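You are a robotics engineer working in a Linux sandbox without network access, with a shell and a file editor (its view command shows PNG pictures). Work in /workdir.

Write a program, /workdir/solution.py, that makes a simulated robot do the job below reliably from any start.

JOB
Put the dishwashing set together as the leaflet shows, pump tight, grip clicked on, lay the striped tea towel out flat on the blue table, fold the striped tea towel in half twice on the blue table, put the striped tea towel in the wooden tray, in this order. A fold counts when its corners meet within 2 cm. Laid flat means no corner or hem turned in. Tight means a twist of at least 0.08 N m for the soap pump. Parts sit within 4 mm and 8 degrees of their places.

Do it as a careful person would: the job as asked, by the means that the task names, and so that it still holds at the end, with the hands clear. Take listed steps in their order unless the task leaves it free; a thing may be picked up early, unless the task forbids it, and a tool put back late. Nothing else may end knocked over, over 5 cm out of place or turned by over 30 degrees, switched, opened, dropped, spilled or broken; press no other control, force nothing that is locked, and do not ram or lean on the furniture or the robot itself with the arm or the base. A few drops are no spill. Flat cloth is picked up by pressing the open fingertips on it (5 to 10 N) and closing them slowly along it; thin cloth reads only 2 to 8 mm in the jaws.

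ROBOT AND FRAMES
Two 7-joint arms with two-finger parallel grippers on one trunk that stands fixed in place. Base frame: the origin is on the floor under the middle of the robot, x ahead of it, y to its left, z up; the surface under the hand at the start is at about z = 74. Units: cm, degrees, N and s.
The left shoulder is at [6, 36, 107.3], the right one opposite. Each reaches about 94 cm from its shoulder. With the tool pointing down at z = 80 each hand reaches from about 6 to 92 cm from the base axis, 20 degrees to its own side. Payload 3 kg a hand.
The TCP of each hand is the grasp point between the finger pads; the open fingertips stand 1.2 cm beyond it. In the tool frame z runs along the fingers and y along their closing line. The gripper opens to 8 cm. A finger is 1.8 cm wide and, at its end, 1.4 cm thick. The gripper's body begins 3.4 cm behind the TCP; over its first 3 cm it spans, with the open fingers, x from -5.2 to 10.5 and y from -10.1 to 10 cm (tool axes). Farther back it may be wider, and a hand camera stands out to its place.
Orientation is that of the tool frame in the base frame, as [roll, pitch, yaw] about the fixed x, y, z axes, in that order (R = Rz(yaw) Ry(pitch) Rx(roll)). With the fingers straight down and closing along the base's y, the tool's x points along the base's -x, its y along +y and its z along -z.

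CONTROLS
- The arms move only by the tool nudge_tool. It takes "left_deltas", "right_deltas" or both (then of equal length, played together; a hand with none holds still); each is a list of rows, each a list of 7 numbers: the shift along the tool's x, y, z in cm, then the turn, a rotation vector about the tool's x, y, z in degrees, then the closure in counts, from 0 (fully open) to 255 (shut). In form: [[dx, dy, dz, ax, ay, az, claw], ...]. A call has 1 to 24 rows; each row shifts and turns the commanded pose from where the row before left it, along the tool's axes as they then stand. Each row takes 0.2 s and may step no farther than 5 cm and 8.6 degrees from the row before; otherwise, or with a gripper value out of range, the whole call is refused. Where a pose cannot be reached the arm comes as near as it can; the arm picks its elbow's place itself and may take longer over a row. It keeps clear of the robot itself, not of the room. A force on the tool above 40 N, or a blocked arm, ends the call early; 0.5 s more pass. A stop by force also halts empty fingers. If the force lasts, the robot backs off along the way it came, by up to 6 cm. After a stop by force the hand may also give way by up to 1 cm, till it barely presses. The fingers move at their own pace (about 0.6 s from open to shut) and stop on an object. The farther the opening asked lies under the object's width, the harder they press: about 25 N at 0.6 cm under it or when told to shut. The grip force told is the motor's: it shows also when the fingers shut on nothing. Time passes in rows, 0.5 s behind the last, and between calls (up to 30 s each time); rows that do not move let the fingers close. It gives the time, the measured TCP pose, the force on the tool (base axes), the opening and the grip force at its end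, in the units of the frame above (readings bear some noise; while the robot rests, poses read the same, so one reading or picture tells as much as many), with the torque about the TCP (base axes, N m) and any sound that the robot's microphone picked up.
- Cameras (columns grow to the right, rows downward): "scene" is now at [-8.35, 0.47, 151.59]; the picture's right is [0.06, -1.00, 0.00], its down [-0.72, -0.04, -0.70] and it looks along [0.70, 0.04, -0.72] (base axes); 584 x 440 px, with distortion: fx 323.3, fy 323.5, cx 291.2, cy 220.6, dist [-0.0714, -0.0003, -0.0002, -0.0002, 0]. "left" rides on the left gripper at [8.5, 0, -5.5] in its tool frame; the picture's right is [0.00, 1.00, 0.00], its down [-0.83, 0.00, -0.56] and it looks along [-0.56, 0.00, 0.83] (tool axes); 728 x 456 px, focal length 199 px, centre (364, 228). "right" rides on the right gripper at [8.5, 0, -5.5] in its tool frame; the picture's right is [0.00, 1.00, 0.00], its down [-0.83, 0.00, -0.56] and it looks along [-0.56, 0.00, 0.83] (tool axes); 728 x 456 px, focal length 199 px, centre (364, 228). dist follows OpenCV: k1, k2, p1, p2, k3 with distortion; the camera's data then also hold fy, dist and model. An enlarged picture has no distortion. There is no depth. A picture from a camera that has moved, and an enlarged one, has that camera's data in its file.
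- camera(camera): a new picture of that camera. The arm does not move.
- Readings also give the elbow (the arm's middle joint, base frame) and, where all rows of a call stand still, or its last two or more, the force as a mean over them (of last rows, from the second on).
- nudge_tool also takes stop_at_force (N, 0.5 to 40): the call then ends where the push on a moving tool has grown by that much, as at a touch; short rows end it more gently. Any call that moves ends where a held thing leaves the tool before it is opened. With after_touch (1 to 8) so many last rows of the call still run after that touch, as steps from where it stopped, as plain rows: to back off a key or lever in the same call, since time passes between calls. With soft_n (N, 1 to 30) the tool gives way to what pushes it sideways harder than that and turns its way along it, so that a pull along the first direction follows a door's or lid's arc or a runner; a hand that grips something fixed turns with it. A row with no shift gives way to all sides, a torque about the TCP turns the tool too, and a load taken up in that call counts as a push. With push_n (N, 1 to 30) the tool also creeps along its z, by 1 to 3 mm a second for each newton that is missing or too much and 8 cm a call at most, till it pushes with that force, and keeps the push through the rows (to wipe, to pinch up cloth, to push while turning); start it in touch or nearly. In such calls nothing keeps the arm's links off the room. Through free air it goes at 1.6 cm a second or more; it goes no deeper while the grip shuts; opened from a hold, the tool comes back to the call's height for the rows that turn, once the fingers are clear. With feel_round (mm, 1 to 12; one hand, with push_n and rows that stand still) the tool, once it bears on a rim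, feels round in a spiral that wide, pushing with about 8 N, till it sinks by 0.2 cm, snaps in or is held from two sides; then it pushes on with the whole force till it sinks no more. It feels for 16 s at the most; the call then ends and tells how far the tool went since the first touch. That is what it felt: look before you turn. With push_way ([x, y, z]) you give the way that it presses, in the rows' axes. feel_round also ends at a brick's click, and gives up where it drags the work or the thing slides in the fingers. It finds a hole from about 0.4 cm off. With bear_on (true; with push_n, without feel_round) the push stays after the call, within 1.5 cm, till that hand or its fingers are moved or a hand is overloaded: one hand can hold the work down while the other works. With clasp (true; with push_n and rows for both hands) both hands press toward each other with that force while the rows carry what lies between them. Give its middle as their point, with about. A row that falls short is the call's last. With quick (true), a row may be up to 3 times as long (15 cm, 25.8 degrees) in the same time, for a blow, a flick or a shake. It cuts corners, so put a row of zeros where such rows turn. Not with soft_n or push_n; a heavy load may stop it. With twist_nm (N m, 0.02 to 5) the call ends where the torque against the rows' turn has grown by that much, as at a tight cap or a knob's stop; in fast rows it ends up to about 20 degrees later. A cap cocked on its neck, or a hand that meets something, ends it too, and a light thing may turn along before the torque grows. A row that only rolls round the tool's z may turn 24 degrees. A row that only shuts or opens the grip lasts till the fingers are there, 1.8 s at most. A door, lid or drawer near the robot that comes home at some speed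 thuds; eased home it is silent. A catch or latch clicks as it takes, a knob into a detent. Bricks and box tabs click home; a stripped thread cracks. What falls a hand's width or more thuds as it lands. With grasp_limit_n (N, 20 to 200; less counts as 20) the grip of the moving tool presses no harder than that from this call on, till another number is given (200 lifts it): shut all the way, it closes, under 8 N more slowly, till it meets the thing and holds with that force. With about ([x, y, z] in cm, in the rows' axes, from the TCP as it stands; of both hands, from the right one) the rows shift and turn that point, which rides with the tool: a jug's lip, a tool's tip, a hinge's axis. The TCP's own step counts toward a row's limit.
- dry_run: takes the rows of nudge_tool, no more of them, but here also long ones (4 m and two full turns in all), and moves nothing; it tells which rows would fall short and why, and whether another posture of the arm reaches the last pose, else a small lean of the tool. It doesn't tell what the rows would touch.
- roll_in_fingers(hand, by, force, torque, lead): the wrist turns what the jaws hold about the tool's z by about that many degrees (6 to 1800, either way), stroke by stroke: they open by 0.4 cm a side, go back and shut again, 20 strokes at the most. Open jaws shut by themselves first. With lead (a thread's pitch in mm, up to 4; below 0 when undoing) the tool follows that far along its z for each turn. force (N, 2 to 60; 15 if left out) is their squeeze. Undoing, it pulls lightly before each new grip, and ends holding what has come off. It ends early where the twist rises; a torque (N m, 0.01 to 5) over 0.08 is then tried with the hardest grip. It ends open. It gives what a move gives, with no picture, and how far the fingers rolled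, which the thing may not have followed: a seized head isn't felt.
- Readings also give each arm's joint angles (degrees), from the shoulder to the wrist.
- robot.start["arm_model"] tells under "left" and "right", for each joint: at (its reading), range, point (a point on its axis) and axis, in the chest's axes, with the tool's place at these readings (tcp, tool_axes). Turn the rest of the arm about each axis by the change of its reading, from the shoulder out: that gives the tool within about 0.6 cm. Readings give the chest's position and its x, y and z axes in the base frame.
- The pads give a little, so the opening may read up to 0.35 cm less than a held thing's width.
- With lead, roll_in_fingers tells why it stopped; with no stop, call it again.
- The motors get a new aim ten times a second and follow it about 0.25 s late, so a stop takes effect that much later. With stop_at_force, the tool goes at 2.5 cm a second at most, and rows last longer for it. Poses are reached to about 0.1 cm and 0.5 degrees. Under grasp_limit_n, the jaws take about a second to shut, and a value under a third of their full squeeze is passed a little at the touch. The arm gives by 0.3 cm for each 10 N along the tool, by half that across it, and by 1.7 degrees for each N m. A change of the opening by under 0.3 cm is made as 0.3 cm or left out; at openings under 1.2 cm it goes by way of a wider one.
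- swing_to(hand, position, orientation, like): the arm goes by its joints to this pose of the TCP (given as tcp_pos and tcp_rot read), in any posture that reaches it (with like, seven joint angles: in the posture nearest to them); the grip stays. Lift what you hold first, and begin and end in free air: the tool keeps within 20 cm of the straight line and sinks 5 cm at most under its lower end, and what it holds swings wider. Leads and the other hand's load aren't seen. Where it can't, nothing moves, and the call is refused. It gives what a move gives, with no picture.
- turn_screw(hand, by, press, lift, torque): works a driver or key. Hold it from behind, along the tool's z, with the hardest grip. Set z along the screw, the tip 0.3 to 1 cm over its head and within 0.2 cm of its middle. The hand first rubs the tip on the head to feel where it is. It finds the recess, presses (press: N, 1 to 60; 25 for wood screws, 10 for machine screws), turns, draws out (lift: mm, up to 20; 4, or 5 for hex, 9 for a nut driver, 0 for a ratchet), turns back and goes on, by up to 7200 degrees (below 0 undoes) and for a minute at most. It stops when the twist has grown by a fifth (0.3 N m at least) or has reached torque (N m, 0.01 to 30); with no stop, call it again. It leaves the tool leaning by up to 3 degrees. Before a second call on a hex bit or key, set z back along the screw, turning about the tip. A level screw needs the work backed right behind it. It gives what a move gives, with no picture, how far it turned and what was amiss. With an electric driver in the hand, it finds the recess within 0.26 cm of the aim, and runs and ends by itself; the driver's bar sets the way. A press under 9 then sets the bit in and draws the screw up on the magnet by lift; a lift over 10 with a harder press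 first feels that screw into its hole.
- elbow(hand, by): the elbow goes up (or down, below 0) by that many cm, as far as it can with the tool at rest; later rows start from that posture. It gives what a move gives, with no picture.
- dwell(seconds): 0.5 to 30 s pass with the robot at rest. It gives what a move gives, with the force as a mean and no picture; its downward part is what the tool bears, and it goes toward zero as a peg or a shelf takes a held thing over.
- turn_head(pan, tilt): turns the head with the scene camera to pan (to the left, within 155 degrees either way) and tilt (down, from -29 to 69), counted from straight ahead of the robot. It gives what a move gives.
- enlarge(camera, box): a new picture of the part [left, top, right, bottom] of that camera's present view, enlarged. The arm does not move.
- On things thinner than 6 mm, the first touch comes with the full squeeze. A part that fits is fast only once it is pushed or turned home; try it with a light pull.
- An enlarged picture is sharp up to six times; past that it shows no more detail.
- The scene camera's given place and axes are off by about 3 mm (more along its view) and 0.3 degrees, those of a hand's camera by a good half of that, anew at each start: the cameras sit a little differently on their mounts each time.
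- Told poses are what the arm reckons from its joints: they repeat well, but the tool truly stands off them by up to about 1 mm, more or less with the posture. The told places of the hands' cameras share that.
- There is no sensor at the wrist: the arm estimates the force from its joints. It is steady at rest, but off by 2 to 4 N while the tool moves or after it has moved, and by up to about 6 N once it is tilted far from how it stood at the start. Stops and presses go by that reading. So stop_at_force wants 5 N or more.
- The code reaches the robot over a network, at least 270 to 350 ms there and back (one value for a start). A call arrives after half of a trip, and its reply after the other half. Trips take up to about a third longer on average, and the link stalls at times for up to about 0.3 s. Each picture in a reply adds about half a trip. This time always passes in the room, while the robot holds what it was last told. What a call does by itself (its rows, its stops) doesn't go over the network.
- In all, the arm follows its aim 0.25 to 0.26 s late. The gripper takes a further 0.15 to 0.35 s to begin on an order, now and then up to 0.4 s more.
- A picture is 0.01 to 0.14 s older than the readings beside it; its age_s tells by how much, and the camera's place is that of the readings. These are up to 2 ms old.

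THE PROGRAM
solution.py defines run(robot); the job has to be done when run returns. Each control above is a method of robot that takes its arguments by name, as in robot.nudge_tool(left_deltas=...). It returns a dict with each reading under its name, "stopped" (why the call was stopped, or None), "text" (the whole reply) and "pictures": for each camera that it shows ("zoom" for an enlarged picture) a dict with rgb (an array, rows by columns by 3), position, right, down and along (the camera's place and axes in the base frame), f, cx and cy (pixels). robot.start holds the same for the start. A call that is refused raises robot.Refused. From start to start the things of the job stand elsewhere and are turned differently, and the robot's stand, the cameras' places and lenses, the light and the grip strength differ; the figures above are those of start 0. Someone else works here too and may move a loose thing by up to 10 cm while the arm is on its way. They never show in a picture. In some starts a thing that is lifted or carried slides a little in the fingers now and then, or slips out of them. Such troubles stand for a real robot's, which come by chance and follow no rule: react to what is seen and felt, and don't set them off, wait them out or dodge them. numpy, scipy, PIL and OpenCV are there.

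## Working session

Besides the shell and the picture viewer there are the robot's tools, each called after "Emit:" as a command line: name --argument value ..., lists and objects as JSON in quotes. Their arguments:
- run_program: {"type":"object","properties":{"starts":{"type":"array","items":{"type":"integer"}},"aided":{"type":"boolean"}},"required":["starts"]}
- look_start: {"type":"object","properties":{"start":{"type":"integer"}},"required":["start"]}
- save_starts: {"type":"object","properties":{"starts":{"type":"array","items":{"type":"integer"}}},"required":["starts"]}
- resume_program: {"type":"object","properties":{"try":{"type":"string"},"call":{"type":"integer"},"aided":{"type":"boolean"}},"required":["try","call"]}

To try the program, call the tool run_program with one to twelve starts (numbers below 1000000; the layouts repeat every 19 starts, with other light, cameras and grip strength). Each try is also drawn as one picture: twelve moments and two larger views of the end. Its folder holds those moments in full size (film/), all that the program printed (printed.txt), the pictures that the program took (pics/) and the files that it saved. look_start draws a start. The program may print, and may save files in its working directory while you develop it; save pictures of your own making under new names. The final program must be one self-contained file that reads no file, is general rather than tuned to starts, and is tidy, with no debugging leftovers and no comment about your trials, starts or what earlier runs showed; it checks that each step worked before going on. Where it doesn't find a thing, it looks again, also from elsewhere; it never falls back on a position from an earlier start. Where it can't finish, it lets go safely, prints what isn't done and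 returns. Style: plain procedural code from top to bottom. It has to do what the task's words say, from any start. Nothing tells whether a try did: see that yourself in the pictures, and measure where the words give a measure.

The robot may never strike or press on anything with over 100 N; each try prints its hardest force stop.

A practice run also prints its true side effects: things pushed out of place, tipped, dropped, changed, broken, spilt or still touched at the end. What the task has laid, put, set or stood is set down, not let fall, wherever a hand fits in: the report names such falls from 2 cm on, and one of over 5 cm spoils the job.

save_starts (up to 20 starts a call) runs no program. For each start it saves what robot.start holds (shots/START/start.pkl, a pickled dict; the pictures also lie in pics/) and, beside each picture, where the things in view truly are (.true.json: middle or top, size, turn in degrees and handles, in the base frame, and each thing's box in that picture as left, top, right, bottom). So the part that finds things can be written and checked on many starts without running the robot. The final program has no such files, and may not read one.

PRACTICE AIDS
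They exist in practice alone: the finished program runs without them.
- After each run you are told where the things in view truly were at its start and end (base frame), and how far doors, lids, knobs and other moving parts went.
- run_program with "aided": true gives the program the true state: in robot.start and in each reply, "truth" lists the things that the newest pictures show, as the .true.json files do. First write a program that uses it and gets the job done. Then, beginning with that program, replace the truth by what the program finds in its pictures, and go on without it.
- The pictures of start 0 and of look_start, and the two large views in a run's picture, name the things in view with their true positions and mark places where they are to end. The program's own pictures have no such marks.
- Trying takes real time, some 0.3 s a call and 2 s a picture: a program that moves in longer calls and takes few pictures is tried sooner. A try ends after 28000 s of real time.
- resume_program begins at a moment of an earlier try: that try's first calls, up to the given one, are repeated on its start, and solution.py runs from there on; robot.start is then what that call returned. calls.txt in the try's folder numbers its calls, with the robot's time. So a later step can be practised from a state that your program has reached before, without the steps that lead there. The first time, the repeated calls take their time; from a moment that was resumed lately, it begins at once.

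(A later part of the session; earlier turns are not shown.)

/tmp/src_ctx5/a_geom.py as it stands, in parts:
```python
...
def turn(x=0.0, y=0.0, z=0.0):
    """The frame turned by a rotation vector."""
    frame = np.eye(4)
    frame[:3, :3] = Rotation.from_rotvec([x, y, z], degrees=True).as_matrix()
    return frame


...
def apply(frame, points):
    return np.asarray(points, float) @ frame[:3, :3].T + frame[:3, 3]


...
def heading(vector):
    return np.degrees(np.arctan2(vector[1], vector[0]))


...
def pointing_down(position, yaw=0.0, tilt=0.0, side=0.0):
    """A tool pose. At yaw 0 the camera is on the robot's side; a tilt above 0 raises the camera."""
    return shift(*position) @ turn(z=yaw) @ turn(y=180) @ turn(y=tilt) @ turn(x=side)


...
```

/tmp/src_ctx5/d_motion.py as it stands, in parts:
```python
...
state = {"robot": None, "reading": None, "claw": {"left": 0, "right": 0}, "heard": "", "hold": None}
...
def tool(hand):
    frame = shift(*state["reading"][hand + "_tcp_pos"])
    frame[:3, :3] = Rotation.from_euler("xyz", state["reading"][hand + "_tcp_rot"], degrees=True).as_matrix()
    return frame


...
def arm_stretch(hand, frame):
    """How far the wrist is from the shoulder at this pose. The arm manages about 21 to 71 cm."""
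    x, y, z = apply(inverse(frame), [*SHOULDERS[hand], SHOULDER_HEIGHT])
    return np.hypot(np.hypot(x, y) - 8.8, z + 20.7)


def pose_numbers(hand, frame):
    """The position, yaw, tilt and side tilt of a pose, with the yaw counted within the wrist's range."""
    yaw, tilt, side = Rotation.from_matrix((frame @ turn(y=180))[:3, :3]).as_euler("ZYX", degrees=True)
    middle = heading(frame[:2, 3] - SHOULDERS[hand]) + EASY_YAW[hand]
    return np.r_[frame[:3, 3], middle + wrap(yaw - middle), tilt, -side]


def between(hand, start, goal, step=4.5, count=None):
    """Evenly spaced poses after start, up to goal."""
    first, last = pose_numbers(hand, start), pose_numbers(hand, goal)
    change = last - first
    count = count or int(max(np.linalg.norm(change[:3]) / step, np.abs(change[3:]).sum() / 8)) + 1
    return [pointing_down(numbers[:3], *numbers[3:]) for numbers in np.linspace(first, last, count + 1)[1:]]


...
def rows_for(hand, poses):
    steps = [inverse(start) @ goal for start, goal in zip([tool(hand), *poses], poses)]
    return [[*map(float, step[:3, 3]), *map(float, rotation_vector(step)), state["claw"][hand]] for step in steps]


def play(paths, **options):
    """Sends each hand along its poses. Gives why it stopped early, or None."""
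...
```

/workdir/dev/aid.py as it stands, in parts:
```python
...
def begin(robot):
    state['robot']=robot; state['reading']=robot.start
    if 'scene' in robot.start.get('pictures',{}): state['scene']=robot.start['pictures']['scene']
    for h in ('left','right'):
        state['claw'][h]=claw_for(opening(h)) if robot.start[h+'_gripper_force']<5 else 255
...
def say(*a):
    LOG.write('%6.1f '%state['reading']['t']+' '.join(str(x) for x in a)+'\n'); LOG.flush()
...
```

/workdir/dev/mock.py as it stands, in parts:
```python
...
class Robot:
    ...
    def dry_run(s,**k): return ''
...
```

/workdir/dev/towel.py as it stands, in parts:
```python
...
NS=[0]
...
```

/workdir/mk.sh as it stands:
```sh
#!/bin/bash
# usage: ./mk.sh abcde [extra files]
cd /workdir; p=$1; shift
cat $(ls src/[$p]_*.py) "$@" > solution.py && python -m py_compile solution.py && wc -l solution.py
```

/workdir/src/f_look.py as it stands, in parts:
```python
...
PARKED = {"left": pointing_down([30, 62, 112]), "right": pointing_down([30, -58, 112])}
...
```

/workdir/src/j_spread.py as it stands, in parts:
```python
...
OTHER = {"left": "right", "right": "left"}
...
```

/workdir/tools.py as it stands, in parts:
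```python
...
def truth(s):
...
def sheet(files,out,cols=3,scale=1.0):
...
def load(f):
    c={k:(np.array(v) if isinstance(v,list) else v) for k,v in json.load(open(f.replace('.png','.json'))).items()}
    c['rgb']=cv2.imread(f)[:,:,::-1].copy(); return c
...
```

View /workdir/v.png

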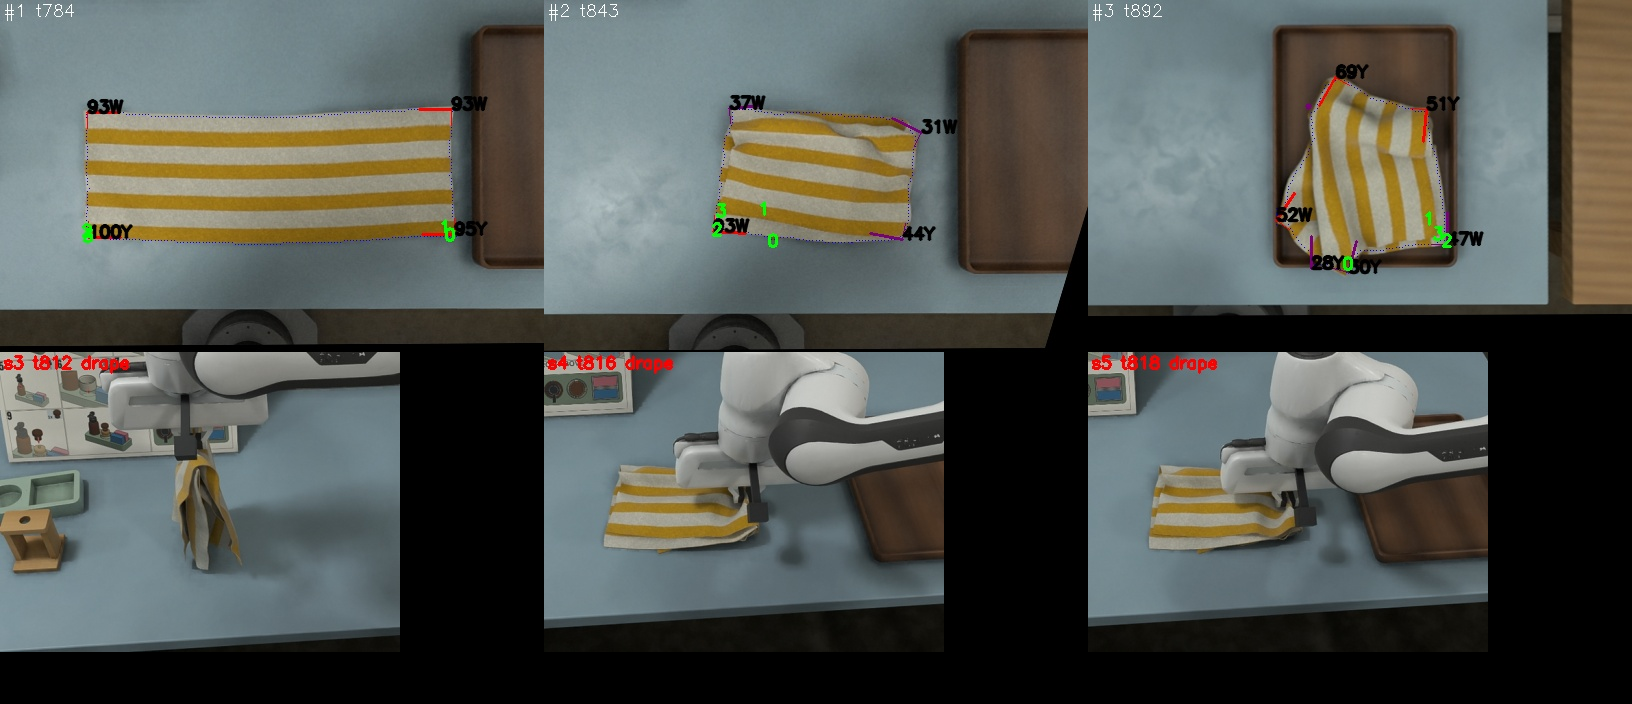

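```bash
cd /workdir && tail -22 runs/020_start18/log.txt | cut -c1-420; echo; tail -32 runs/021_start18/log.txt | cut -c1-220; rm -f v.png; python -c "
from tools import *
d='runs/023_start18/pics/'
sheet([d+'%d_zoom.png'%k for k in (355,360,362,364,370,385)],'v.png',3,1.0)"
```

```text
 584.0 chart #0 area 1.05 [74.0 -29.3 74.1] [44.5 -27.6 74.1] [41.2 14.8 74.1] [72.2 15.8 74.1] open 0.96 top 76.0
 597.6 pressed l z75.45 F[1.3 -0.3 2.2] w7.98 r z75.39 F[-0.1 -1.3 6.9] w7.98 [74.0 -29.3 74.1] [44.5 -27.6 74.1] [41.2 14.8 74.1] [72.2 15.8 74.1] open 0.96 top 76.0
 605.9 shut l z75.41 F[1.0 0.2 6.0] w0.34 r z75.39 F[1.5 -1.3 8.0] w0.28 [71.0 -29.7 74.1] [46.8 -29.2 75.3] [45.5 15.6 74.1] [68.3 15.9 74.1] open 0.8 top 76.8
 608.7 go l z90.91 F[2.1 -1.4 0.9] w0.34 r z90.78 F[2.4 -0.1 -3.3] w0.28 [57.9 -30.6 80.1] [57.5 -28.2 76.1] [56.9 16.2 78.2] [57.8 14.7 78.0] open 0.13 top 91.4
 611.6 go l z90.29 F[1.1 -1.5 0.2] w0.34 r z90.25 F[3.4 -0.1 -2.2] w0.28 [42.3 -31.8 79.8] [41.6 -29.5 75.7] [39.9 14.9 77.7] [40.7 13.4 77.3] open 0.14 top 90.9
 614.7 go l z77.84 F[2.2 -3.0 1.8] w0.34 r z77.76 F[1.3 0.4 -2.4] w0.28 [51.3 -30.9 74.1] [46.4 -29.4 75.3] [45.7 15.3 74.1] [46.4 13.8 74.1] open 0.47 top 78.4
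 616.8 go l z76.38 F[2.4 -1.2 1.8] w0.34 r z76.30 F[-1.2 0.7 -0.7] w0.28 [55.1 -30.9 74.1] [50.1 -29.2 75.3] [49.3 15.5 74.1] [49.7 13.9 74.1] open 0.49 top 77.0
 618.9 go l z76.30 F[1.7 -0.2 0.9] w3.95 r z76.29 F[-0.2 -1.1 -1.8] w3.98 [59.0 -30.9 74.1] [53.9 -29.6 75.3] [49.8 14.9 74.1] [50.3 13.4 74.1] open 0.51 top 76.6
 620.7 go l z84.30 F[1.2 0.1 0.5] w3.95 r z84.33 F[2.7 -1.6 -1.3] w3.98 [59.0 -30.9 74.1] [53.8 -29.6 75.3] [49.8 14.9 74.1] [50.2 13.4 74.1] open 0.52 top 77.0
 629.5 chart #1 area 0.54 [59.0 -30.9 74.1] [53.8 -29.6 75.3] [49.8 14.9 74.1] [50.2 13.4 74.1] open 0.52 top 77.0
 629.5 [{'name': 'striped tea towel', 'centre': [59.2, -7.5, 74.4], 'corners': [[53.8, -29.6, 75.3], [68.6, -28.8, 74.1], [63.4, 15.5, 74.1], [49.8, 14.9, 74.1]], 'top_z': 77.0, 'own_corners': [[59.0, -30.9, 74.1], [53.8, -29.6, 75.3], [49.8, 14.9, 74.1], [50.2, 13.4, 74.1]], 'lies_open': 0.52}]
 642.2 pressed r z75.45 F[0.2 -0.9 6.9] w7.98 [59.0 -30.9 74.1] [53.8 -29.6 75.3] [49.8 14.9 74.1] [50.2 13.4 74.1] open 0.52 top 76.6
 648.5 shut r z75.44 F[0.8 3.0 6.3] w0.31 [58.8 -28.6 74.4] [53.3 -25.9 75.3] [50.0 11.4 74.3] [50.5 10.1 74.1] open 0.45 top 77.9
 650.9 go r z86.73 F[2.3 0.0 -2.3] w0.31 [57.8 -23.0 74.5] [52.2 -19.2 75.3] [49.1 3.2 74.2] [49.9 2.5 74.1] open 0.31 top 89.0
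 653.5 go r z99.36 F[2.3 0.8 -4.6] w0.31 [56.2 -9.1 74.9] [53.8 -12.2 79.4] [51.8 -7.6 78.9] [53.6 -6.8 79.1] open 0.07 top 101.6
 656.4 go r z97.34 F[1.9 -0.6 -2.6] w0.31 [54.2 4.0 74.3] [50.0 5.3 77.3] [49.5 9.1 77.0] [51.5 9.2 77.1] open 0.07 top 99.6
 660.5 go r z77.83 F[1.4 -0.3 -1.4] w0.31 [54.6 -1.5 74.1] [52.6 -1.3 74.1] [49.3 2.3 74.1] [51.7 1.8 74.1] open 0.23 top 80.0
 662.7 go r z76.68 F[3.1 -1.3 0.5] w0.31 [55.0 -5.1 74.1] [52.9 -5.0 74.1] [49.7 -1.7 74.1] [52.0 -1.9 74.1] open 0.23 top 78.9
 664.8 go r z76.58 F[0.3 1.2 -2.6] w4.00 [55.0 -5.2 74.1] [52.9 -5.1 74.1] [49.6 -2.1 74.1] [52.0 -2.1 74.1] open 0.26 top 78.5
 666.6 go r z84.58 F[1.2 0.6 -3.6] w4.00 [55.0 -5.2 74.1] [52.9 -5.1 74.1] [49.6 -2.1 74.1] [52.0 -2.1 74.1] open 0.26 top 78.5
 674.0 chart #2 area 0.28 [55.0 -5.2 74.1] [52.9 -5.1 74.1] [49.6 -2.1 74.1] [52.0 -2.1 74.1] open 0.26 top 78.5
 674.0 [{'name': 'striped tea towel', 'centre': [59.5, -11.5, 75.0], 'corners': [[52.8, -24.2, 75.9], [68.8, -19.2, 74.9], [63.9, 0.4, 75.4], [49.6, -2.1, 74.1]], 'top_z': 78.5, 'own_corners': [[55.0, -5.2, 74.1], [52.9, -5.1, 74.1], [49.6, -2.1, 74.1], [52.0, -2.1, 74.1]], 'lies_open': 0.26}]

 529.0 table ((39.9, 99.9), (-65.0, 55.0)) leaflet None [72.6 -29.0 74.1] [46.5 -26.7 74.1] [48.1 16.7 74.1] [71.6 16.4 74.1] open 0.89 top 75.6
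 544.1 TRIAL right [71.4 -27.8] [-1.0 0.0] (4, 1, 7, 7) z 75.38 F 7.0 dt 2.3 -> w 0.22 z 75.39 [68.9 -29.0 74.1] [47.4 -27.0 74.1] [48.1 16.5 74.1] [72.2 15.8 74.1] open 0.84 top 75.7
 548.4   smoothed [72.3 -29.0 74.1] [47.3 -26.9 74.1] [48.1 16.5 74.1] [72.2 15.8 74.1] open 0.88 top 75.7
 557.1 TRIAL right [70.4 -9.0] [-1.0 0.0] (4, 1, 7, 7) z 75.39 F 7.3 dt 2.3 -> w 0.17 z 75.38 [72.6 -28.7 74.1] [47.3 -26.9 74.1] [48.0 16.4 74.1] [72.3 15.5 74.1] open 0.84 top 75.7
 561.4   smoothed [72.6 -28.7 74.1] [47.3 -26.9 74.1] [48.0 16.4 74.1] [72.3 15.5 74.1] open 0.85 top 75.7
 575.6 TRIAL left [70.4 15.2] [-0.7 -0.7] (4, 1, 7, 7) z 75.33 F 8.2 dt 2.3 -> w 0.22 z 75.37 [72.6 -28.8 74.1] [47.3 -26.9 74.1] [48.1 16.5 74.1] [69.7 13.1 74.1] open 0.84 top 75.8
 580.0   smoothed [72.6 -28.8 74.1] [47.3 -26.9 74.1] [48.1 16.5 74.1] [72.2 15.5 74.1] open 0.86 top 75.7
 588.3 TRIAL left [56.6 15.2] [0.0 -1.0] (4, 1, 7, 7) z 75.36 F 5.0 dt 2.3 -> w 0.17 z 75.35 [72.6 -28.8 74.1] [47.3 -26.9 74.1] [48.6 16.1 74.1] [71.3 14.9 74.1] open 0.82 top 76.3
 592.6   smoothed [72.6 -28.8 74.1] [47.3 -26.9 74.1] [48.6 16.2 74.1] [72.3 15.5 74.1] open 0.86 top 76.3
```

View /workdir/v.png

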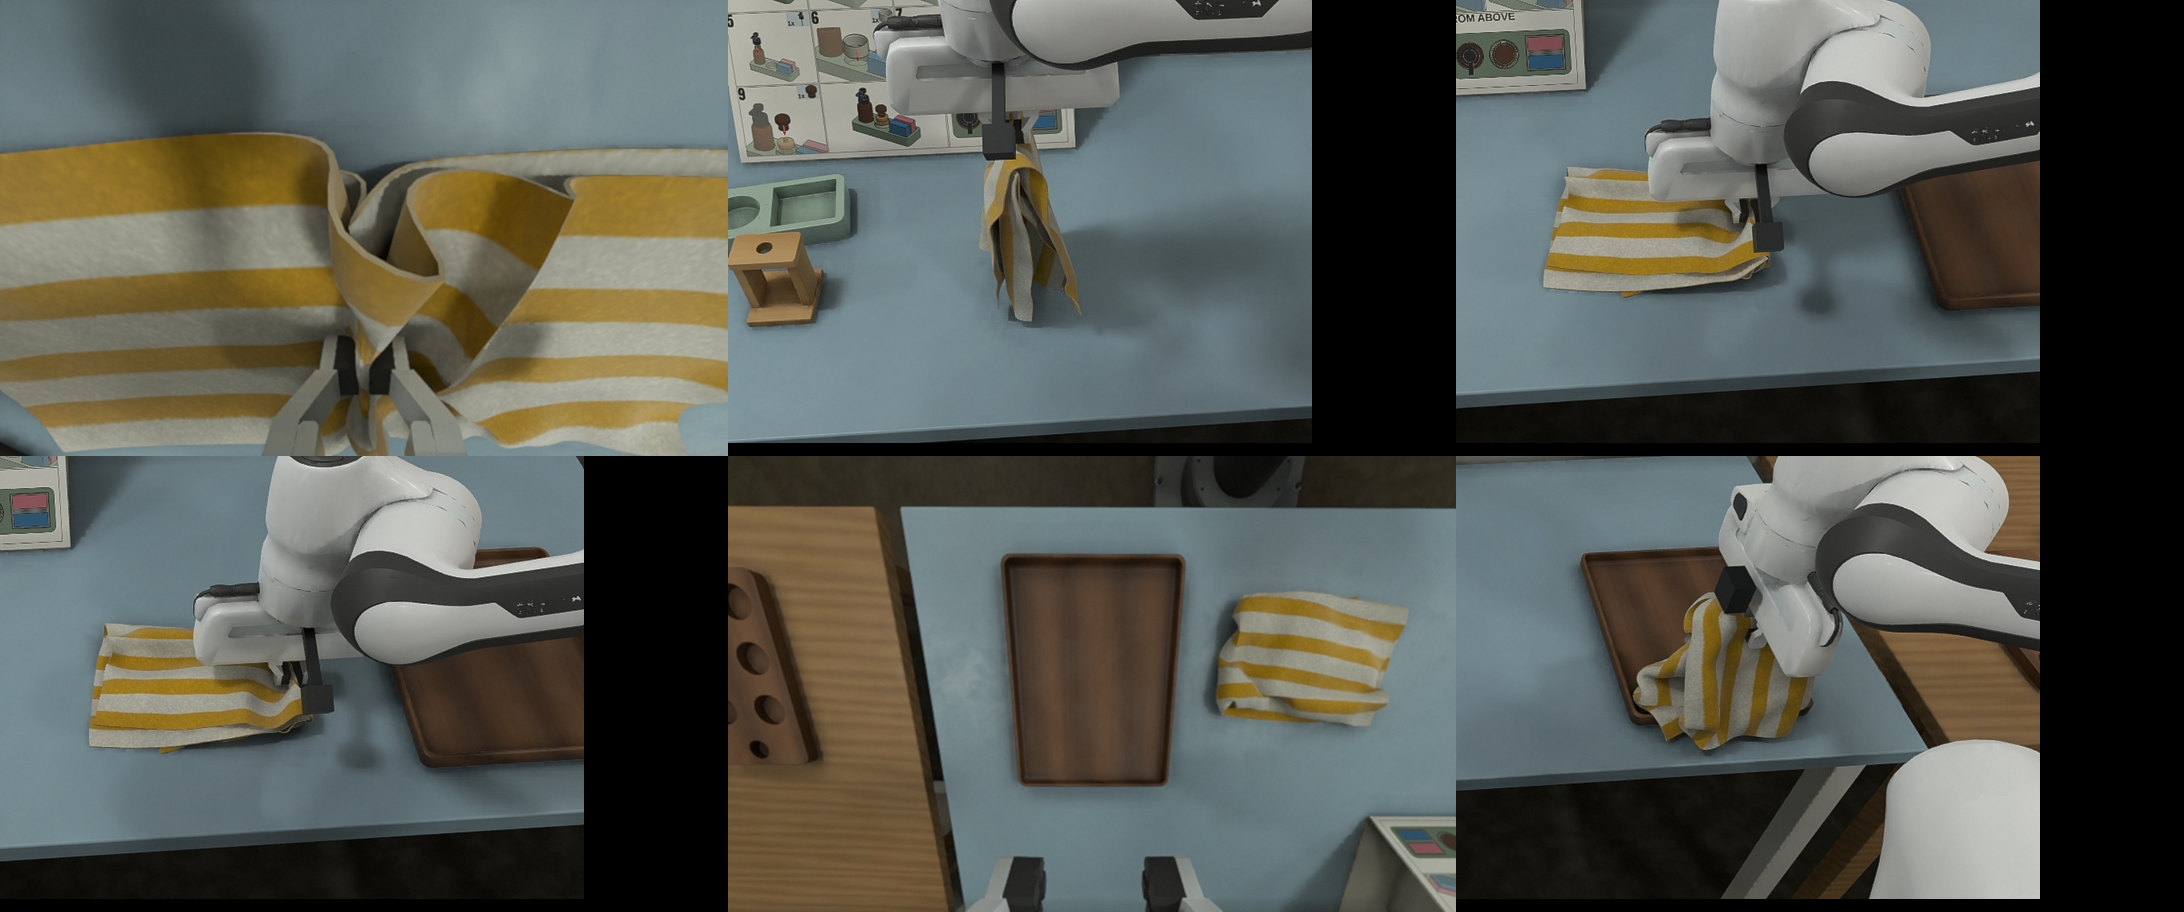

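```bash
cd /workdir
grep -h "meet" runs/0*/log.txt | cut -c1-230 | head -8; grep -B6 -m1 "meet" runs/019_start18/log.txt | cut -c1-200; python - <<'P'
from tools import *
for s in range(19):
    T=truth(s); 
    T=T if isinstance(T,list) else list(T.values())
    g=lambda n:[t for t in T if n in t['name']]
    t=g('tray')[0]; c=t.get('centre') or t['top']; l=g('leaflet')[0]
    print(s,'front %.0f'%(c[0]-20.1),'tray y %.0f'%c[1],'towel mid y %.0f'%(c[1]+36),'leaflet depth %.0f width %.0f yaw %.0f'%(l['centre'][0]-c[0]+20.1,l['centre'][1]-c[1]-11,l['yaw']))
P
grep -n "PARKED" src/*.py | head -3; sed -n 1,60p src/a_geom.py
```

```text
 130.2    ! nudge_tool  ["left hand out of reach, approached as far as the arm can: row 11 (row 11: the arm would meet the robot's body; short by 0.4 cm and 0.0 degrees)"]
 151.9    ! nudge_tool  ["left hand out of reach, approached as far as the arm can: row 10 (row 10: the arm would meet the robot's body; short by 0.4 cm and 0.0 degrees)"]
 172.1    ! nudge_tool  ["left hand out of reach, approached as far as the arm can: row 10 (row 10: the arm would meet the robot's body; short by 0.5 cm and 0.0 degrees)"]
 192.1    ! nudge_tool  ["left hand out of reach, approached as far as the arm can: row 10 (row 10: the arm would meet the robot's body; short by 0.3 cm and 0.0 degrees)"]
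 483.2    ! nudge_tool  ['right hand out of reach, approached as far as the arm can: row 5 (row 5: the arm would meet the other arm; short by 0.9 cm and 0.0 degrees)']
 429.3    ! nudge_tool  ['left hand out of reach, approached as far as the arm can: row 20 (row 20: the arm would meet the other arm; short by 1.4 cm and 7.0 degrees)']
 540.6    ! nudge_tool  ['right hand out of reach, approached as far as the arm can: row 8 (row 8: the arm would meet the other arm; short by 2.7 cm and 1.0 degrees)']
 508.9    ! nudge_tool  ['right hand out of reach, approached as far as the arm can: row 12 (row 12: the arm would meet the other arm; short by 2.6 cm and 0.0 degrees)']
 551.8 released ('left', 'right') {} [71.3 -29.1 74.1] [47.4 -26.9 74.1] [48.1 16.5 74.1] [71.5 15.9 74.1] open 0.85 top 75.7
 551.8 NOT FLAT the towel could not be laid flat
 559.3 chart #7 area 0.91 [71.3 -29.1 74.1] [47.4 -26.9 74.1] [48.1 16.5 74.1] [71.5 15.9 74.1] open 0.85 top 75.7
 559.3 FLAT [{'name': 'striped tea towel', 'centre': [57.5, -6.4, 74.2], 'corners': [[45.5, -29.0, 74.2], [71.3, -29.1, 74.1], [71.5, 15.9, 74.1], [46.2, 16.6, 74.1]], 'top_z': 75.7, 'own_corners': [[
 559.3 take left [71.4 -6.4 75.3 -179.3 9.0 -0.0] 0.0
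 559.3 take right [46.4 -6.6 75.3 0.7 -0.0 -0.0] -0.0
 571.1    ! nudge_tool  ['right hand out of reach, approached as far as the arm can: row 12 (row 12: the arm would meet the other arm; short by 4.4 cm and 0.0 degrees)']
src/f_look.py:4:PARKED = {"left": pointing_down([30, 62, 112]), "right": pointing_down([30, -58, 112])}
src/f_look.py:62:        move(hand, raised(here, max(100 - here[2, 3], 0)), PARKED[hand])
src/f_look.py:142:    play({hand: between(hand, tool(hand), PARKED[hand], count=24) for hand in PARKED})
from collections import namedtuple

import cv2
import numpy as np
from scipy import ndimage
from scipy.spatial import cKDTree
from scipy.spatial.transform import Rotation

TABLE = 74.0
RANDOM = np.random.default_rng(0)


# ---------------------------------------------------------------- frames (4 x 4, cm and degrees)

def shift(x=0.0, y=0.0, z=0.0):
    frame = np.eye(4)
    frame[:3, 3] = x, y, z
    return frame


def turn(x=0.0, y=0.0, z=0.0):
    """The frame turned by a rotation vector."""
    frame = np.eye(4)
    frame[:3, :3] = Rotation.from_rotvec([x, y, z], degrees=True).as_matrix()
    return frame


def inverse(frame):
    return np.linalg.inv(frame)


def apply(frame, points):
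    return np.asarray(points, float) @ frame[:3, :3].T + frame[:3, 3]


def unit(vectors):
    return vectors / (np.linalg.norm(vectors, axis=-1, keepdims=True) + 1e-9)


def wrap(angle, period=360.0):
    return (angle + period / 2) % period - period / 2


def heading(vector):
    return np.degrees(np.arctan2(vector[1], vector[0]))


def rotation_vector(frame):
    return Rotation.from_matrix(frame[:3, :3]).as_rotvec(degrees=True)


def pointing_down(position, yaw=0.0, tilt=0.0, side=0.0):
    """A tool pose. At yaw 0 the camera is on the robot's side; a tilt above 0 raises the camera."""
    return shift(*position) @ turn(z=yaw) @ turn(y=180) @ turn(y=tilt) @ turn(x=side)


# ---------------------------------------------------------------- shapes

RING_ANGLES = np.radians(np.concatenate([90 * k + np.linspace(0, 90, 9) for k in range(4)]))
RING_CORNERS = np.repeat([[1, 1], [-1, 1], [-1, -1], [1, -1]], 9, axis=0)Traceback (most recent call last):
  File "<stdin>", line 6, in <module>
IndexError: list index out of range
```

```bash
cd /workdir && cat tools.py; python - <<'P'
from tools import *
for s in range(19):
    T=truth(s); 
    T=T if isinstance(T,list) else list(T.values())
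    g=lambda n:[t for t in T if n in t['name']]
    t=g('tray')[0]; c=t.get('centre') or t['top']; l=g('leaflet')
    print(s,'front %.0f'%(c[0]-20.1),'tray y %.0f'%c[1],'towel mid y %.0f'%(c[1]+36),l and 'leaflet depth %.0f width %.0f yaw %.0f'%(l[0]['centre'][0]-c[0]+20.1,l[0]['centre'][1]-c[1]-11,l[0]['yaw']))
P
python - <<'P'
import pickle
s=pickle.load(open('/workdir/shots/0/start.pkl','rb'))
import pprint; pprint.pprint(s['arm_model'],width=200,compact=True)
P
```

```text
import pickle, json, numpy as np, cv2, glob
def truth(s):
    out={}
    for c in ('scene','left','right'):
        seen={}
        for t in json.load(open(f'/workdir/shots/{s}/pics/000_{c}.true.json'))['things']:
            k=t['name']; 
            key=(k,tuple(t.get('centre',t.get('top'))))
            out[key]=t
    return list(out.values())
def sheet(files,out,cols=3,scale=1.0):
    ims=[cv2.imread(f) if isinstance(f,str) else f for f in files]
    ims=[cv2.resize(i,None,fx=scale,fy=scale,interpolation=cv2.INTER_AREA if scale<1 else cv2.INTER_CUBIC) for i in ims]
    h=max(i.shape[0] for i in ims); w=max(i.shape[1] for i in ims)
    rows=(len(ims)+cols-1)//cols
    S=np.zeros((rows*h,cols*w,3),np.uint8)
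    for k,i in enumerate(ims):
        S[k//cols*h:k//cols*h+i.shape[0],k%cols*w:k%cols*w+i.shape[1]]=i
    cv2.imwrite(out,S)
def load(f):
    c={k:(np.array(v) if isinstance(v,list) else v) for k,v in json.load(open(f.replace('.png','.json'))).items()}
    c['rgb']=cv2.imread(f)[:,:,::-1].copy(); return c
def proj(c,P):
    d=np.asarray(P,float)-c['position']
    z=d@c['along']; x=d@c['right']/z; y=d@c['down']/z
    if 'dist' in c:
        r2=x*x+y*y; s=1+c['dist'][0]*r2+c['dist'][1]*r2*r2; x=x*s; y=y*s
    return np.stack([c['cx']+c['f']*x,c['cy']+c.get('fy',c['f'])*y],-1)
def rect(c,o,a,b,ra,rb,s=40,grid=True,gain=1.0):
    A,B=np.meshgrid(np.arange(ra[0],ra[1],1/s),np.arange(rb[1],rb[0],-1/s))
    uv=proj(c,np.array(o)+A[...,None]*np.array(a)+B[...,None]*np.array(b)).astype(np.float32)
    im=cv2.remap(c['rgb'][:,:,::-1].copy(),uv[...,0],uv[...,1],cv2.INTER_CUBIC)
    im=(255*(im/255.)**(1/gain)).astype(np.uint8)
    if grid:
        ov=im.copy()
        for x in range(int(np.ceil(ra[0])),int(ra[1])+1):
            u=int(round((x-ra[0])*s)); cv2.line(ov,(u,0),(u,im.shape[0]),(0,255,255),1); cv2.putText(im,str(x),(u+2,12),0,.4,(0,255,255))
        for y in range(int(np.ceil(rb[0])),int(rb[1])+1):
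            v=int(round((rb[1]-y)*s)); cv2.line(ov,(0,v),(im.shape[1],v),(0,255,255),1); cv2.putText(im,str(y),(2,v-2),0,.4,(0,255,255))
        im=cv2.addWeighted(im,.75,ov,.25,0)
    return im
0 front 40 tray y -32 towel mid y 4 []
1 front 35 tray y -42 towel mid y -6 leaflet depth 50 width 53 yaw -89
2 front 40 tray y -42 towel mid y -6 leaflet depth 49 width 58 yaw -89
3 front 45 tray y -42 towel mid y -6 []
4 front 40 tray y -27 towel mid y 9 []
5 front 30 tray y -37 towel mid y -1 leaflet depth 50 width 55 yaw -90
6 front 35 tray y -42 towel mid y -6 leaflet depth 49 width 56 yaw -88
7 front 30 tray y -32 towel mid y 4 leaflet depth 50 width 56 yaw -91
8 front 25 tray y -37 towel mid y -1 leaflet depth 48 width 62 yaw -85
9 front 40 tray y -62 towel mid y -26 []
10 front 35 tray y -37 towel mid y -1 leaflet depth 50 width 54 yaw -89
11 front 35 tray y -37 towel mid y -1 leaflet depth 49 width 55 yaw -90
12 front 30 tray y -52 towel mid y -16 leaflet depth 49 width 44 yaw -90
13 front 45 tray y -32 towel mid y 4 leaflet depth 48 width 52 yaw -88
14 front 25 tray y -32 towel mid y 4 leaflet depth 48 width 46 yaw -93
15 front 35 tray y -37 towel mid y -1 leaflet depth 50 width 54 yaw -90
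16 front 35 tray y -47 towel mid y -11 leaflet depth 48 width 54 yaw -90
17 front 25 tray y -37 towel mid y -1 leaflet depth 50 width 57 yaw -90
18 front 40 tray y -42 towel mid y -6 []
{'left': {'at': [3.93, -24.79, 4.16, 147.15, 2.12, 57.54, 6.67],
          'axis': [[0.0, 0.0, -1.0], [0.0686, 0.9976, 0.0], [0.4183, -0.0288, -0.9078], [0.1341, 0.9905, 0.0304], [-0.8387, 0.0971, 0.5359], [0.1144, 0.9934, -0.0009], [-0.0008, 0.001, 1.0]],
          'point': [[6.0, 36.0, 0.0], [6.0, 36.0, 0.0], [-7.22, 36.91, 28.69], [0.19, 35.8, 32.14], [36.75, 31.27, 18.52], [36.75, 31.27, 18.52], [45.5, 30.25, 7.83]],
          'range': [[-164.0, 164.0], [-99.0, 99.0], [-164.0, 164.0], [6.0, 174.0], [-164.0, 164.0], [-33.0, 179.0], [-209.0, 119.0]],
          'slides': [False, False, False, False, False, False, False],
          'tcp': [45.51, 30.24, -2.17],
          'tool_axes': [[-1.0, -0.0018, -0.0008], [-0.0018, 1.0, -0.001], [0.0008, -0.001, -1.0]]},
 'right': {'at': [16.39, 16.7, 5.04, 101.33, -1.62, 62.04, 22.0],
           'axis': [[0.0, 0.0, 1.0], [-0.2822, 0.9594, 0.0], [0.2757, 0.0811, 0.9578], [-0.3619, 0.9319, 0.0253], [0.819, 0.3307, -0.4689], [-0.3743, 0.9273, 0.0002], [-0.0001, 0.0002, -1.0]],
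           'point': [[6.0, -36.0, 0.0], [6.0, -36.0, 0.0], [14.71, -33.44, 30.27], [22.06, -30.52, 27.91], [57.18, -16.59, 17.19], [57.18, -16.59, 17.19], [65.34, -13.3, 6.49]],
           'range': [[-164.0, 164.0], [-99.0, 99.0], [-164.0, 164.0], [6.0, 174.0], [-164.0, 164.0], [-33.0, 179.0], [-209.0, 119.0]],
           'slides': [False, False, False, False, False, False, False],
           'tcp': [65.34, -13.29, -3.51],
           'tool_axes': [[-1.0, 0.0004, 0.0001], [0.0004, 1.0, 0.0002], [-0.0001, 0.0002, -1.0]]}}
```

```bash
cd /workdir && cat > dev/e16.py <<'E'
import re
def dry(stops):
    """stops: list of (tag, {hand: pose}, count)"""
    cur={h:tool(h) for h in('left','right')}; paths={h:[] for h in cur}; tags=[]
    for tag,goals,n in stops:
        for h in cur:
            paths[h]+=between(h,cur[h],goals[h],count=n); cur[h]=goals[h]
        tags+=[tag]*n
    try: r=state['robot'].dry_run(**{h+'_deltas':rows_for(h,paths[h]) for h in paths})
    except Exception as e: return 'REFUSED '+str(e)[:200]
    t=r if isinstance(r,str) else r.get('text',str(r))
    if not NS[0]: NS[0]=1; say(t[:1500])
    out=[]
    for l in t.split('\n'):
        if 'fall short' in l:
            m=re.findall(r'row (\d+): ([^;]*); short by ([\d.]+)',l)
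            out.append(l[:1]+':'+(' '.join('%s/%s/%s'%(tags[int(a)-1],b[-14:],c) for a,b,c in m[:2]) or l[:150]))
    return ' | '.join(out) or 'ok'
def lean_pose(h,p,line,lean):
    """closing across the line; wrist leaning toward -line by lean"""
    if lean>=0 or True: pose=pointing_down(p,heading(line)+180,lean)
    return pose
def far_pose(h,p,line,least):
    for lean in range(least,60,3):
        pose=lean_pose(h,p,line,lean)
        if arm_stretch(h,pose)<68: return pose
    return pose
def near_pose(h,p,line):
    for lean in range(36,-10,-3):
        pose=lean_pose(h,p,line,lean)
        if arm_stretch(h,pose)>24 and apply(pose,[0,0,-20.7])[0]>24: return pose
    return pose
def run(robot):
    begin(robot); play({hand: between(hand, tool(hand), PARKED[hand], count=24) for hand in PARKED})
    for front,ty in [(40,-42),(45,-42),(40,-27),(25,-37),(25,-32),(40,-62),(30,-52),(45,-32),(35,-47)]:
        mid=np.array([front+17.,ty+36])
        for far in('left','right'):
            near=OTHER[far]; res=[]
            for angle in(0,30,90):
                def at(c,z,a):
                    line=turn(z=a*(1 if far=='left' else -1))[:2,0]
                    return {far:far_pose(far,[*(c+14*line),75.3+z],line,0 if a<60 else -9),near:near_pose(near,[*(c-14*line),75.3+z],line)}
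                way=turn(z=angle*(1 if far=='left' else -1))[:2,:2]@[0,-1]
                if angle==90: way=np.array([1,0]); end=np.array([front+27.,mid[1]])
                else: end=mid+way*(14 if angle==0 else 11)
                stops=[('in',at(mid,9,0),7),('pinch',at(mid,0,0),1),('lift',at(mid,23,0),2),('start',at(end-30*way,22,angle),6),('low',at(end-4*way,3,angle),5),('end',at(end,1,angle),1)]
                res.append('%d %s'%(angle,dry(stops)))
            P=stops[1][1]; say(front,ty,'far',far,'tilts %.0f %.0f'%(pose_numbers(far,P[far])[4],pose_numbers(near,P[near])[4]),' ;; '.join(res))
E
./mk.sh a-k dev/aid.py dev/towel.py dev/x.py dev/e16.py
```

```text
2223 solution.py
```

Emit:
run_program --starts '[18]' --aided true

```text
start 18: the program ran to its end; ended at 27 s after 55 calls; force stops 0; side effects: none; picture: runs/024_start18/film.png
truly, at the start (base frame, cm): stoneware organizer middle [71.6, 26.5, 75.5], turned -102.0 degrees; drain insert middle [58.0, 20.5, 76.3], turned -15.0 degrees; scouring pad middle [64.9, 45.8, 76.5], turned -130.0 degrees; scouring pad middle [47.2, 13.4, 76.5], turned -122.0 degrees; amber soap bottle middle [70.8, -2.8, 79.1], turned 87.0 degrees; brush cup middle [47.3, -3.6, 75.4], turned 3.0 degrees; dish soap cake middle [54.3, 8.9, 74.6], turned -20.0 degrees; pot brush head middle [47.1, 21.9, 76.3], turned -96.0 degrees; soap pump middle [51.2, 6.6, 76.2], turned 33.0 degrees; pot brush grip middle [61.5, -1.3, 75.8], turned 40.0 degrees; striped tea towel middle [68.0, -15.7, 76.7], its own corners [[69.4, -14.0, 74.3], [78.9, -8.5, 76.7], [66.7, -10.9, 79.8], [62.1, -27.8, 74.1]], 16% lying open; blue table top [69.9, -5.0, 74.0], turned -90.0 degrees; tray top [60.0, -42.0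, 74.5], turned -90.0 degrees; pump stand middle [57.5, 34.0, 78.2], turned -90.0 degrees; wooden tray middle [60.0, -42.0, 75.1], turned -90.0 degrees
truly, at the end (base frame, cm): stoneware organizer middle [71.6, 26.5, 75.5], turned -102.0 degrees; drain insert middle [58.0, 20.5, 76.3], turned -15.0 degrees; scouring pad middle [64.9, 45.8, 76.5], turned -130.0 degrees; scouring pad middle [47.2, 13.4, 76.5], turned -122.0 degrees; amber soap bottle middle [70.8, -2.8, 79.1], turned 87.0 degrees; brush cup middle [47.3, -3.6, 75.4], turned 3.0 degrees; dish soap cake middle [54.3, 8.9, 74.6], turned -20.0 degrees; pot brush head middle [47.1, 21.9, 76.3], turned -96.0 degrees; soap pump middle [51.2, 6.6, 76.2], turned 33.0 degrees; pot brush grip middle [61.5, -1.3, 75.8], turned 40.0 degrees; striped tea towel middle [68.0, -15.7, 76.7], its own corners [[69.4, -14.0, 74.3], [78.9, -8.5, 76.7], [66.7, -10.9, 79.8], [62.1, -27.8, 74.1]], 16% lying open; blue table top [69.9, -5.0, 74.0], turned -90.0 degrees; tray top [60.0, -42.0, 74.5], turned -90.0 degrees
```

```bash
cd /workdir && cat runs/024_start18/log.txt | cut -c1-420
```

```text
   5.5 left hand would fall short: row 22 (row 22: the arm would meet the other arm; short by 0.9 cm and 4.0 degrees; another posture of the arm reaches the last pose)
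   5.5 40 -42 far left tilts 6 36 0 l:end/ the other arm/0.9 ;; 30 l:end/ the other arm/0.4 ;; 90 r:start/ the other arm/0.9
   5.5 40 -42 far right tilts -0 36 0 ok ;; 30 ok ;; 90 ok
   5.5 45 -42 far left tilts 27 36 0 l:low/ the other arm/2.4 ;; 30 l:low/ the other arm/1.9 ;; 90 ok
   5.5 45 -42 far right tilts 3 36 0 r:start/ the other arm/2.1 ;; 30 r:start/ the other arm/1.0 ;; 90 ok
   5.5 40 -27 far left tilts -0 36 0 ok ;; 30 ok ;; 90 l:start/ the other arm/1.7
   5.5 40 -27 far right tilts 15 36 0 l:low/ the other arm/5.5 | r:start/ the other arm/0.9 ;; 30 l:low/ the shoulder)/6.6 | r:start/m is stretched/1.9 ;; 90 l:start/ the other arm/1.8
   5.5 25 -37 far left tilts -0 9 0 ok ;; 30 ok ;; 90 ok
   5.5 25 -37 far right tilts -0 9 0 ok ;; 30 ok ;; 90 ok
   5.5 25 -32 far left tilts -0 9 0 ok ;; 30 ok ;; 90 l:start/ the shoulder)/1.1
   5.5 25 -32 far right tilts -0 9 0 l:end/ the shoulder)/1.1 ;; 30 ok ;; 90 ok
   5.5 40 -62 far left tilts 57 36 0 l:in/ the other arm/6.2 | r:in/ the other arm/2.5 ;; 30 l:in/ the other arm/6.2 | r:in/ the other arm/2.5 ;; 90 l:in/ the other arm/6.2 | r:in/ the other arm/2.5
   5.5 40 -62 far right tilts -0 36 0 l:end/m is stretched/1.2 ;; 30 ok ;; 90 l:low/ the other arm/6.5
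   5.5 30 -52 far left tilts -0 24 0 l:low/ the other arm/3.1 | r:low/ the other arm/4.3 ;; 30 l:end/ the other arm/0.5 | r:end/ the shoulder)/0.5 ;; 90 r:start/ the shoulder)/0.4
   5.5 30 -52 far right tilts -0 24 0 ok ;; 30 ok ;; 90 l:low/ the other arm/4.2 | r:start/ the shoulder)/1.2
   5.5 45 -32 far left tilts 6 36 0 ok ;; 30 ok ;; 90 l:start/ the other arm/6.0 | r:start/ the other arm/2.6
   5.5 45 -32 far right tilts 21 36 0 r:start/ the other arm/1.7 ;; 30 l:start/ the other arm/2.9 | r:start/ the other arm/1.4 ;; 90 ok
   5.5 35 -47 far left tilts 3 36 0 l:end/ the other arm/1.2 ;; 30 l:end/ the other arm/0.3 ;; 90 r:start/ the other arm/0.3
   5.5 35 -47 far right tilts -0 36 0 ok ;; 30 ok ;; 90 l:low/ the shoulder)/3.5
```

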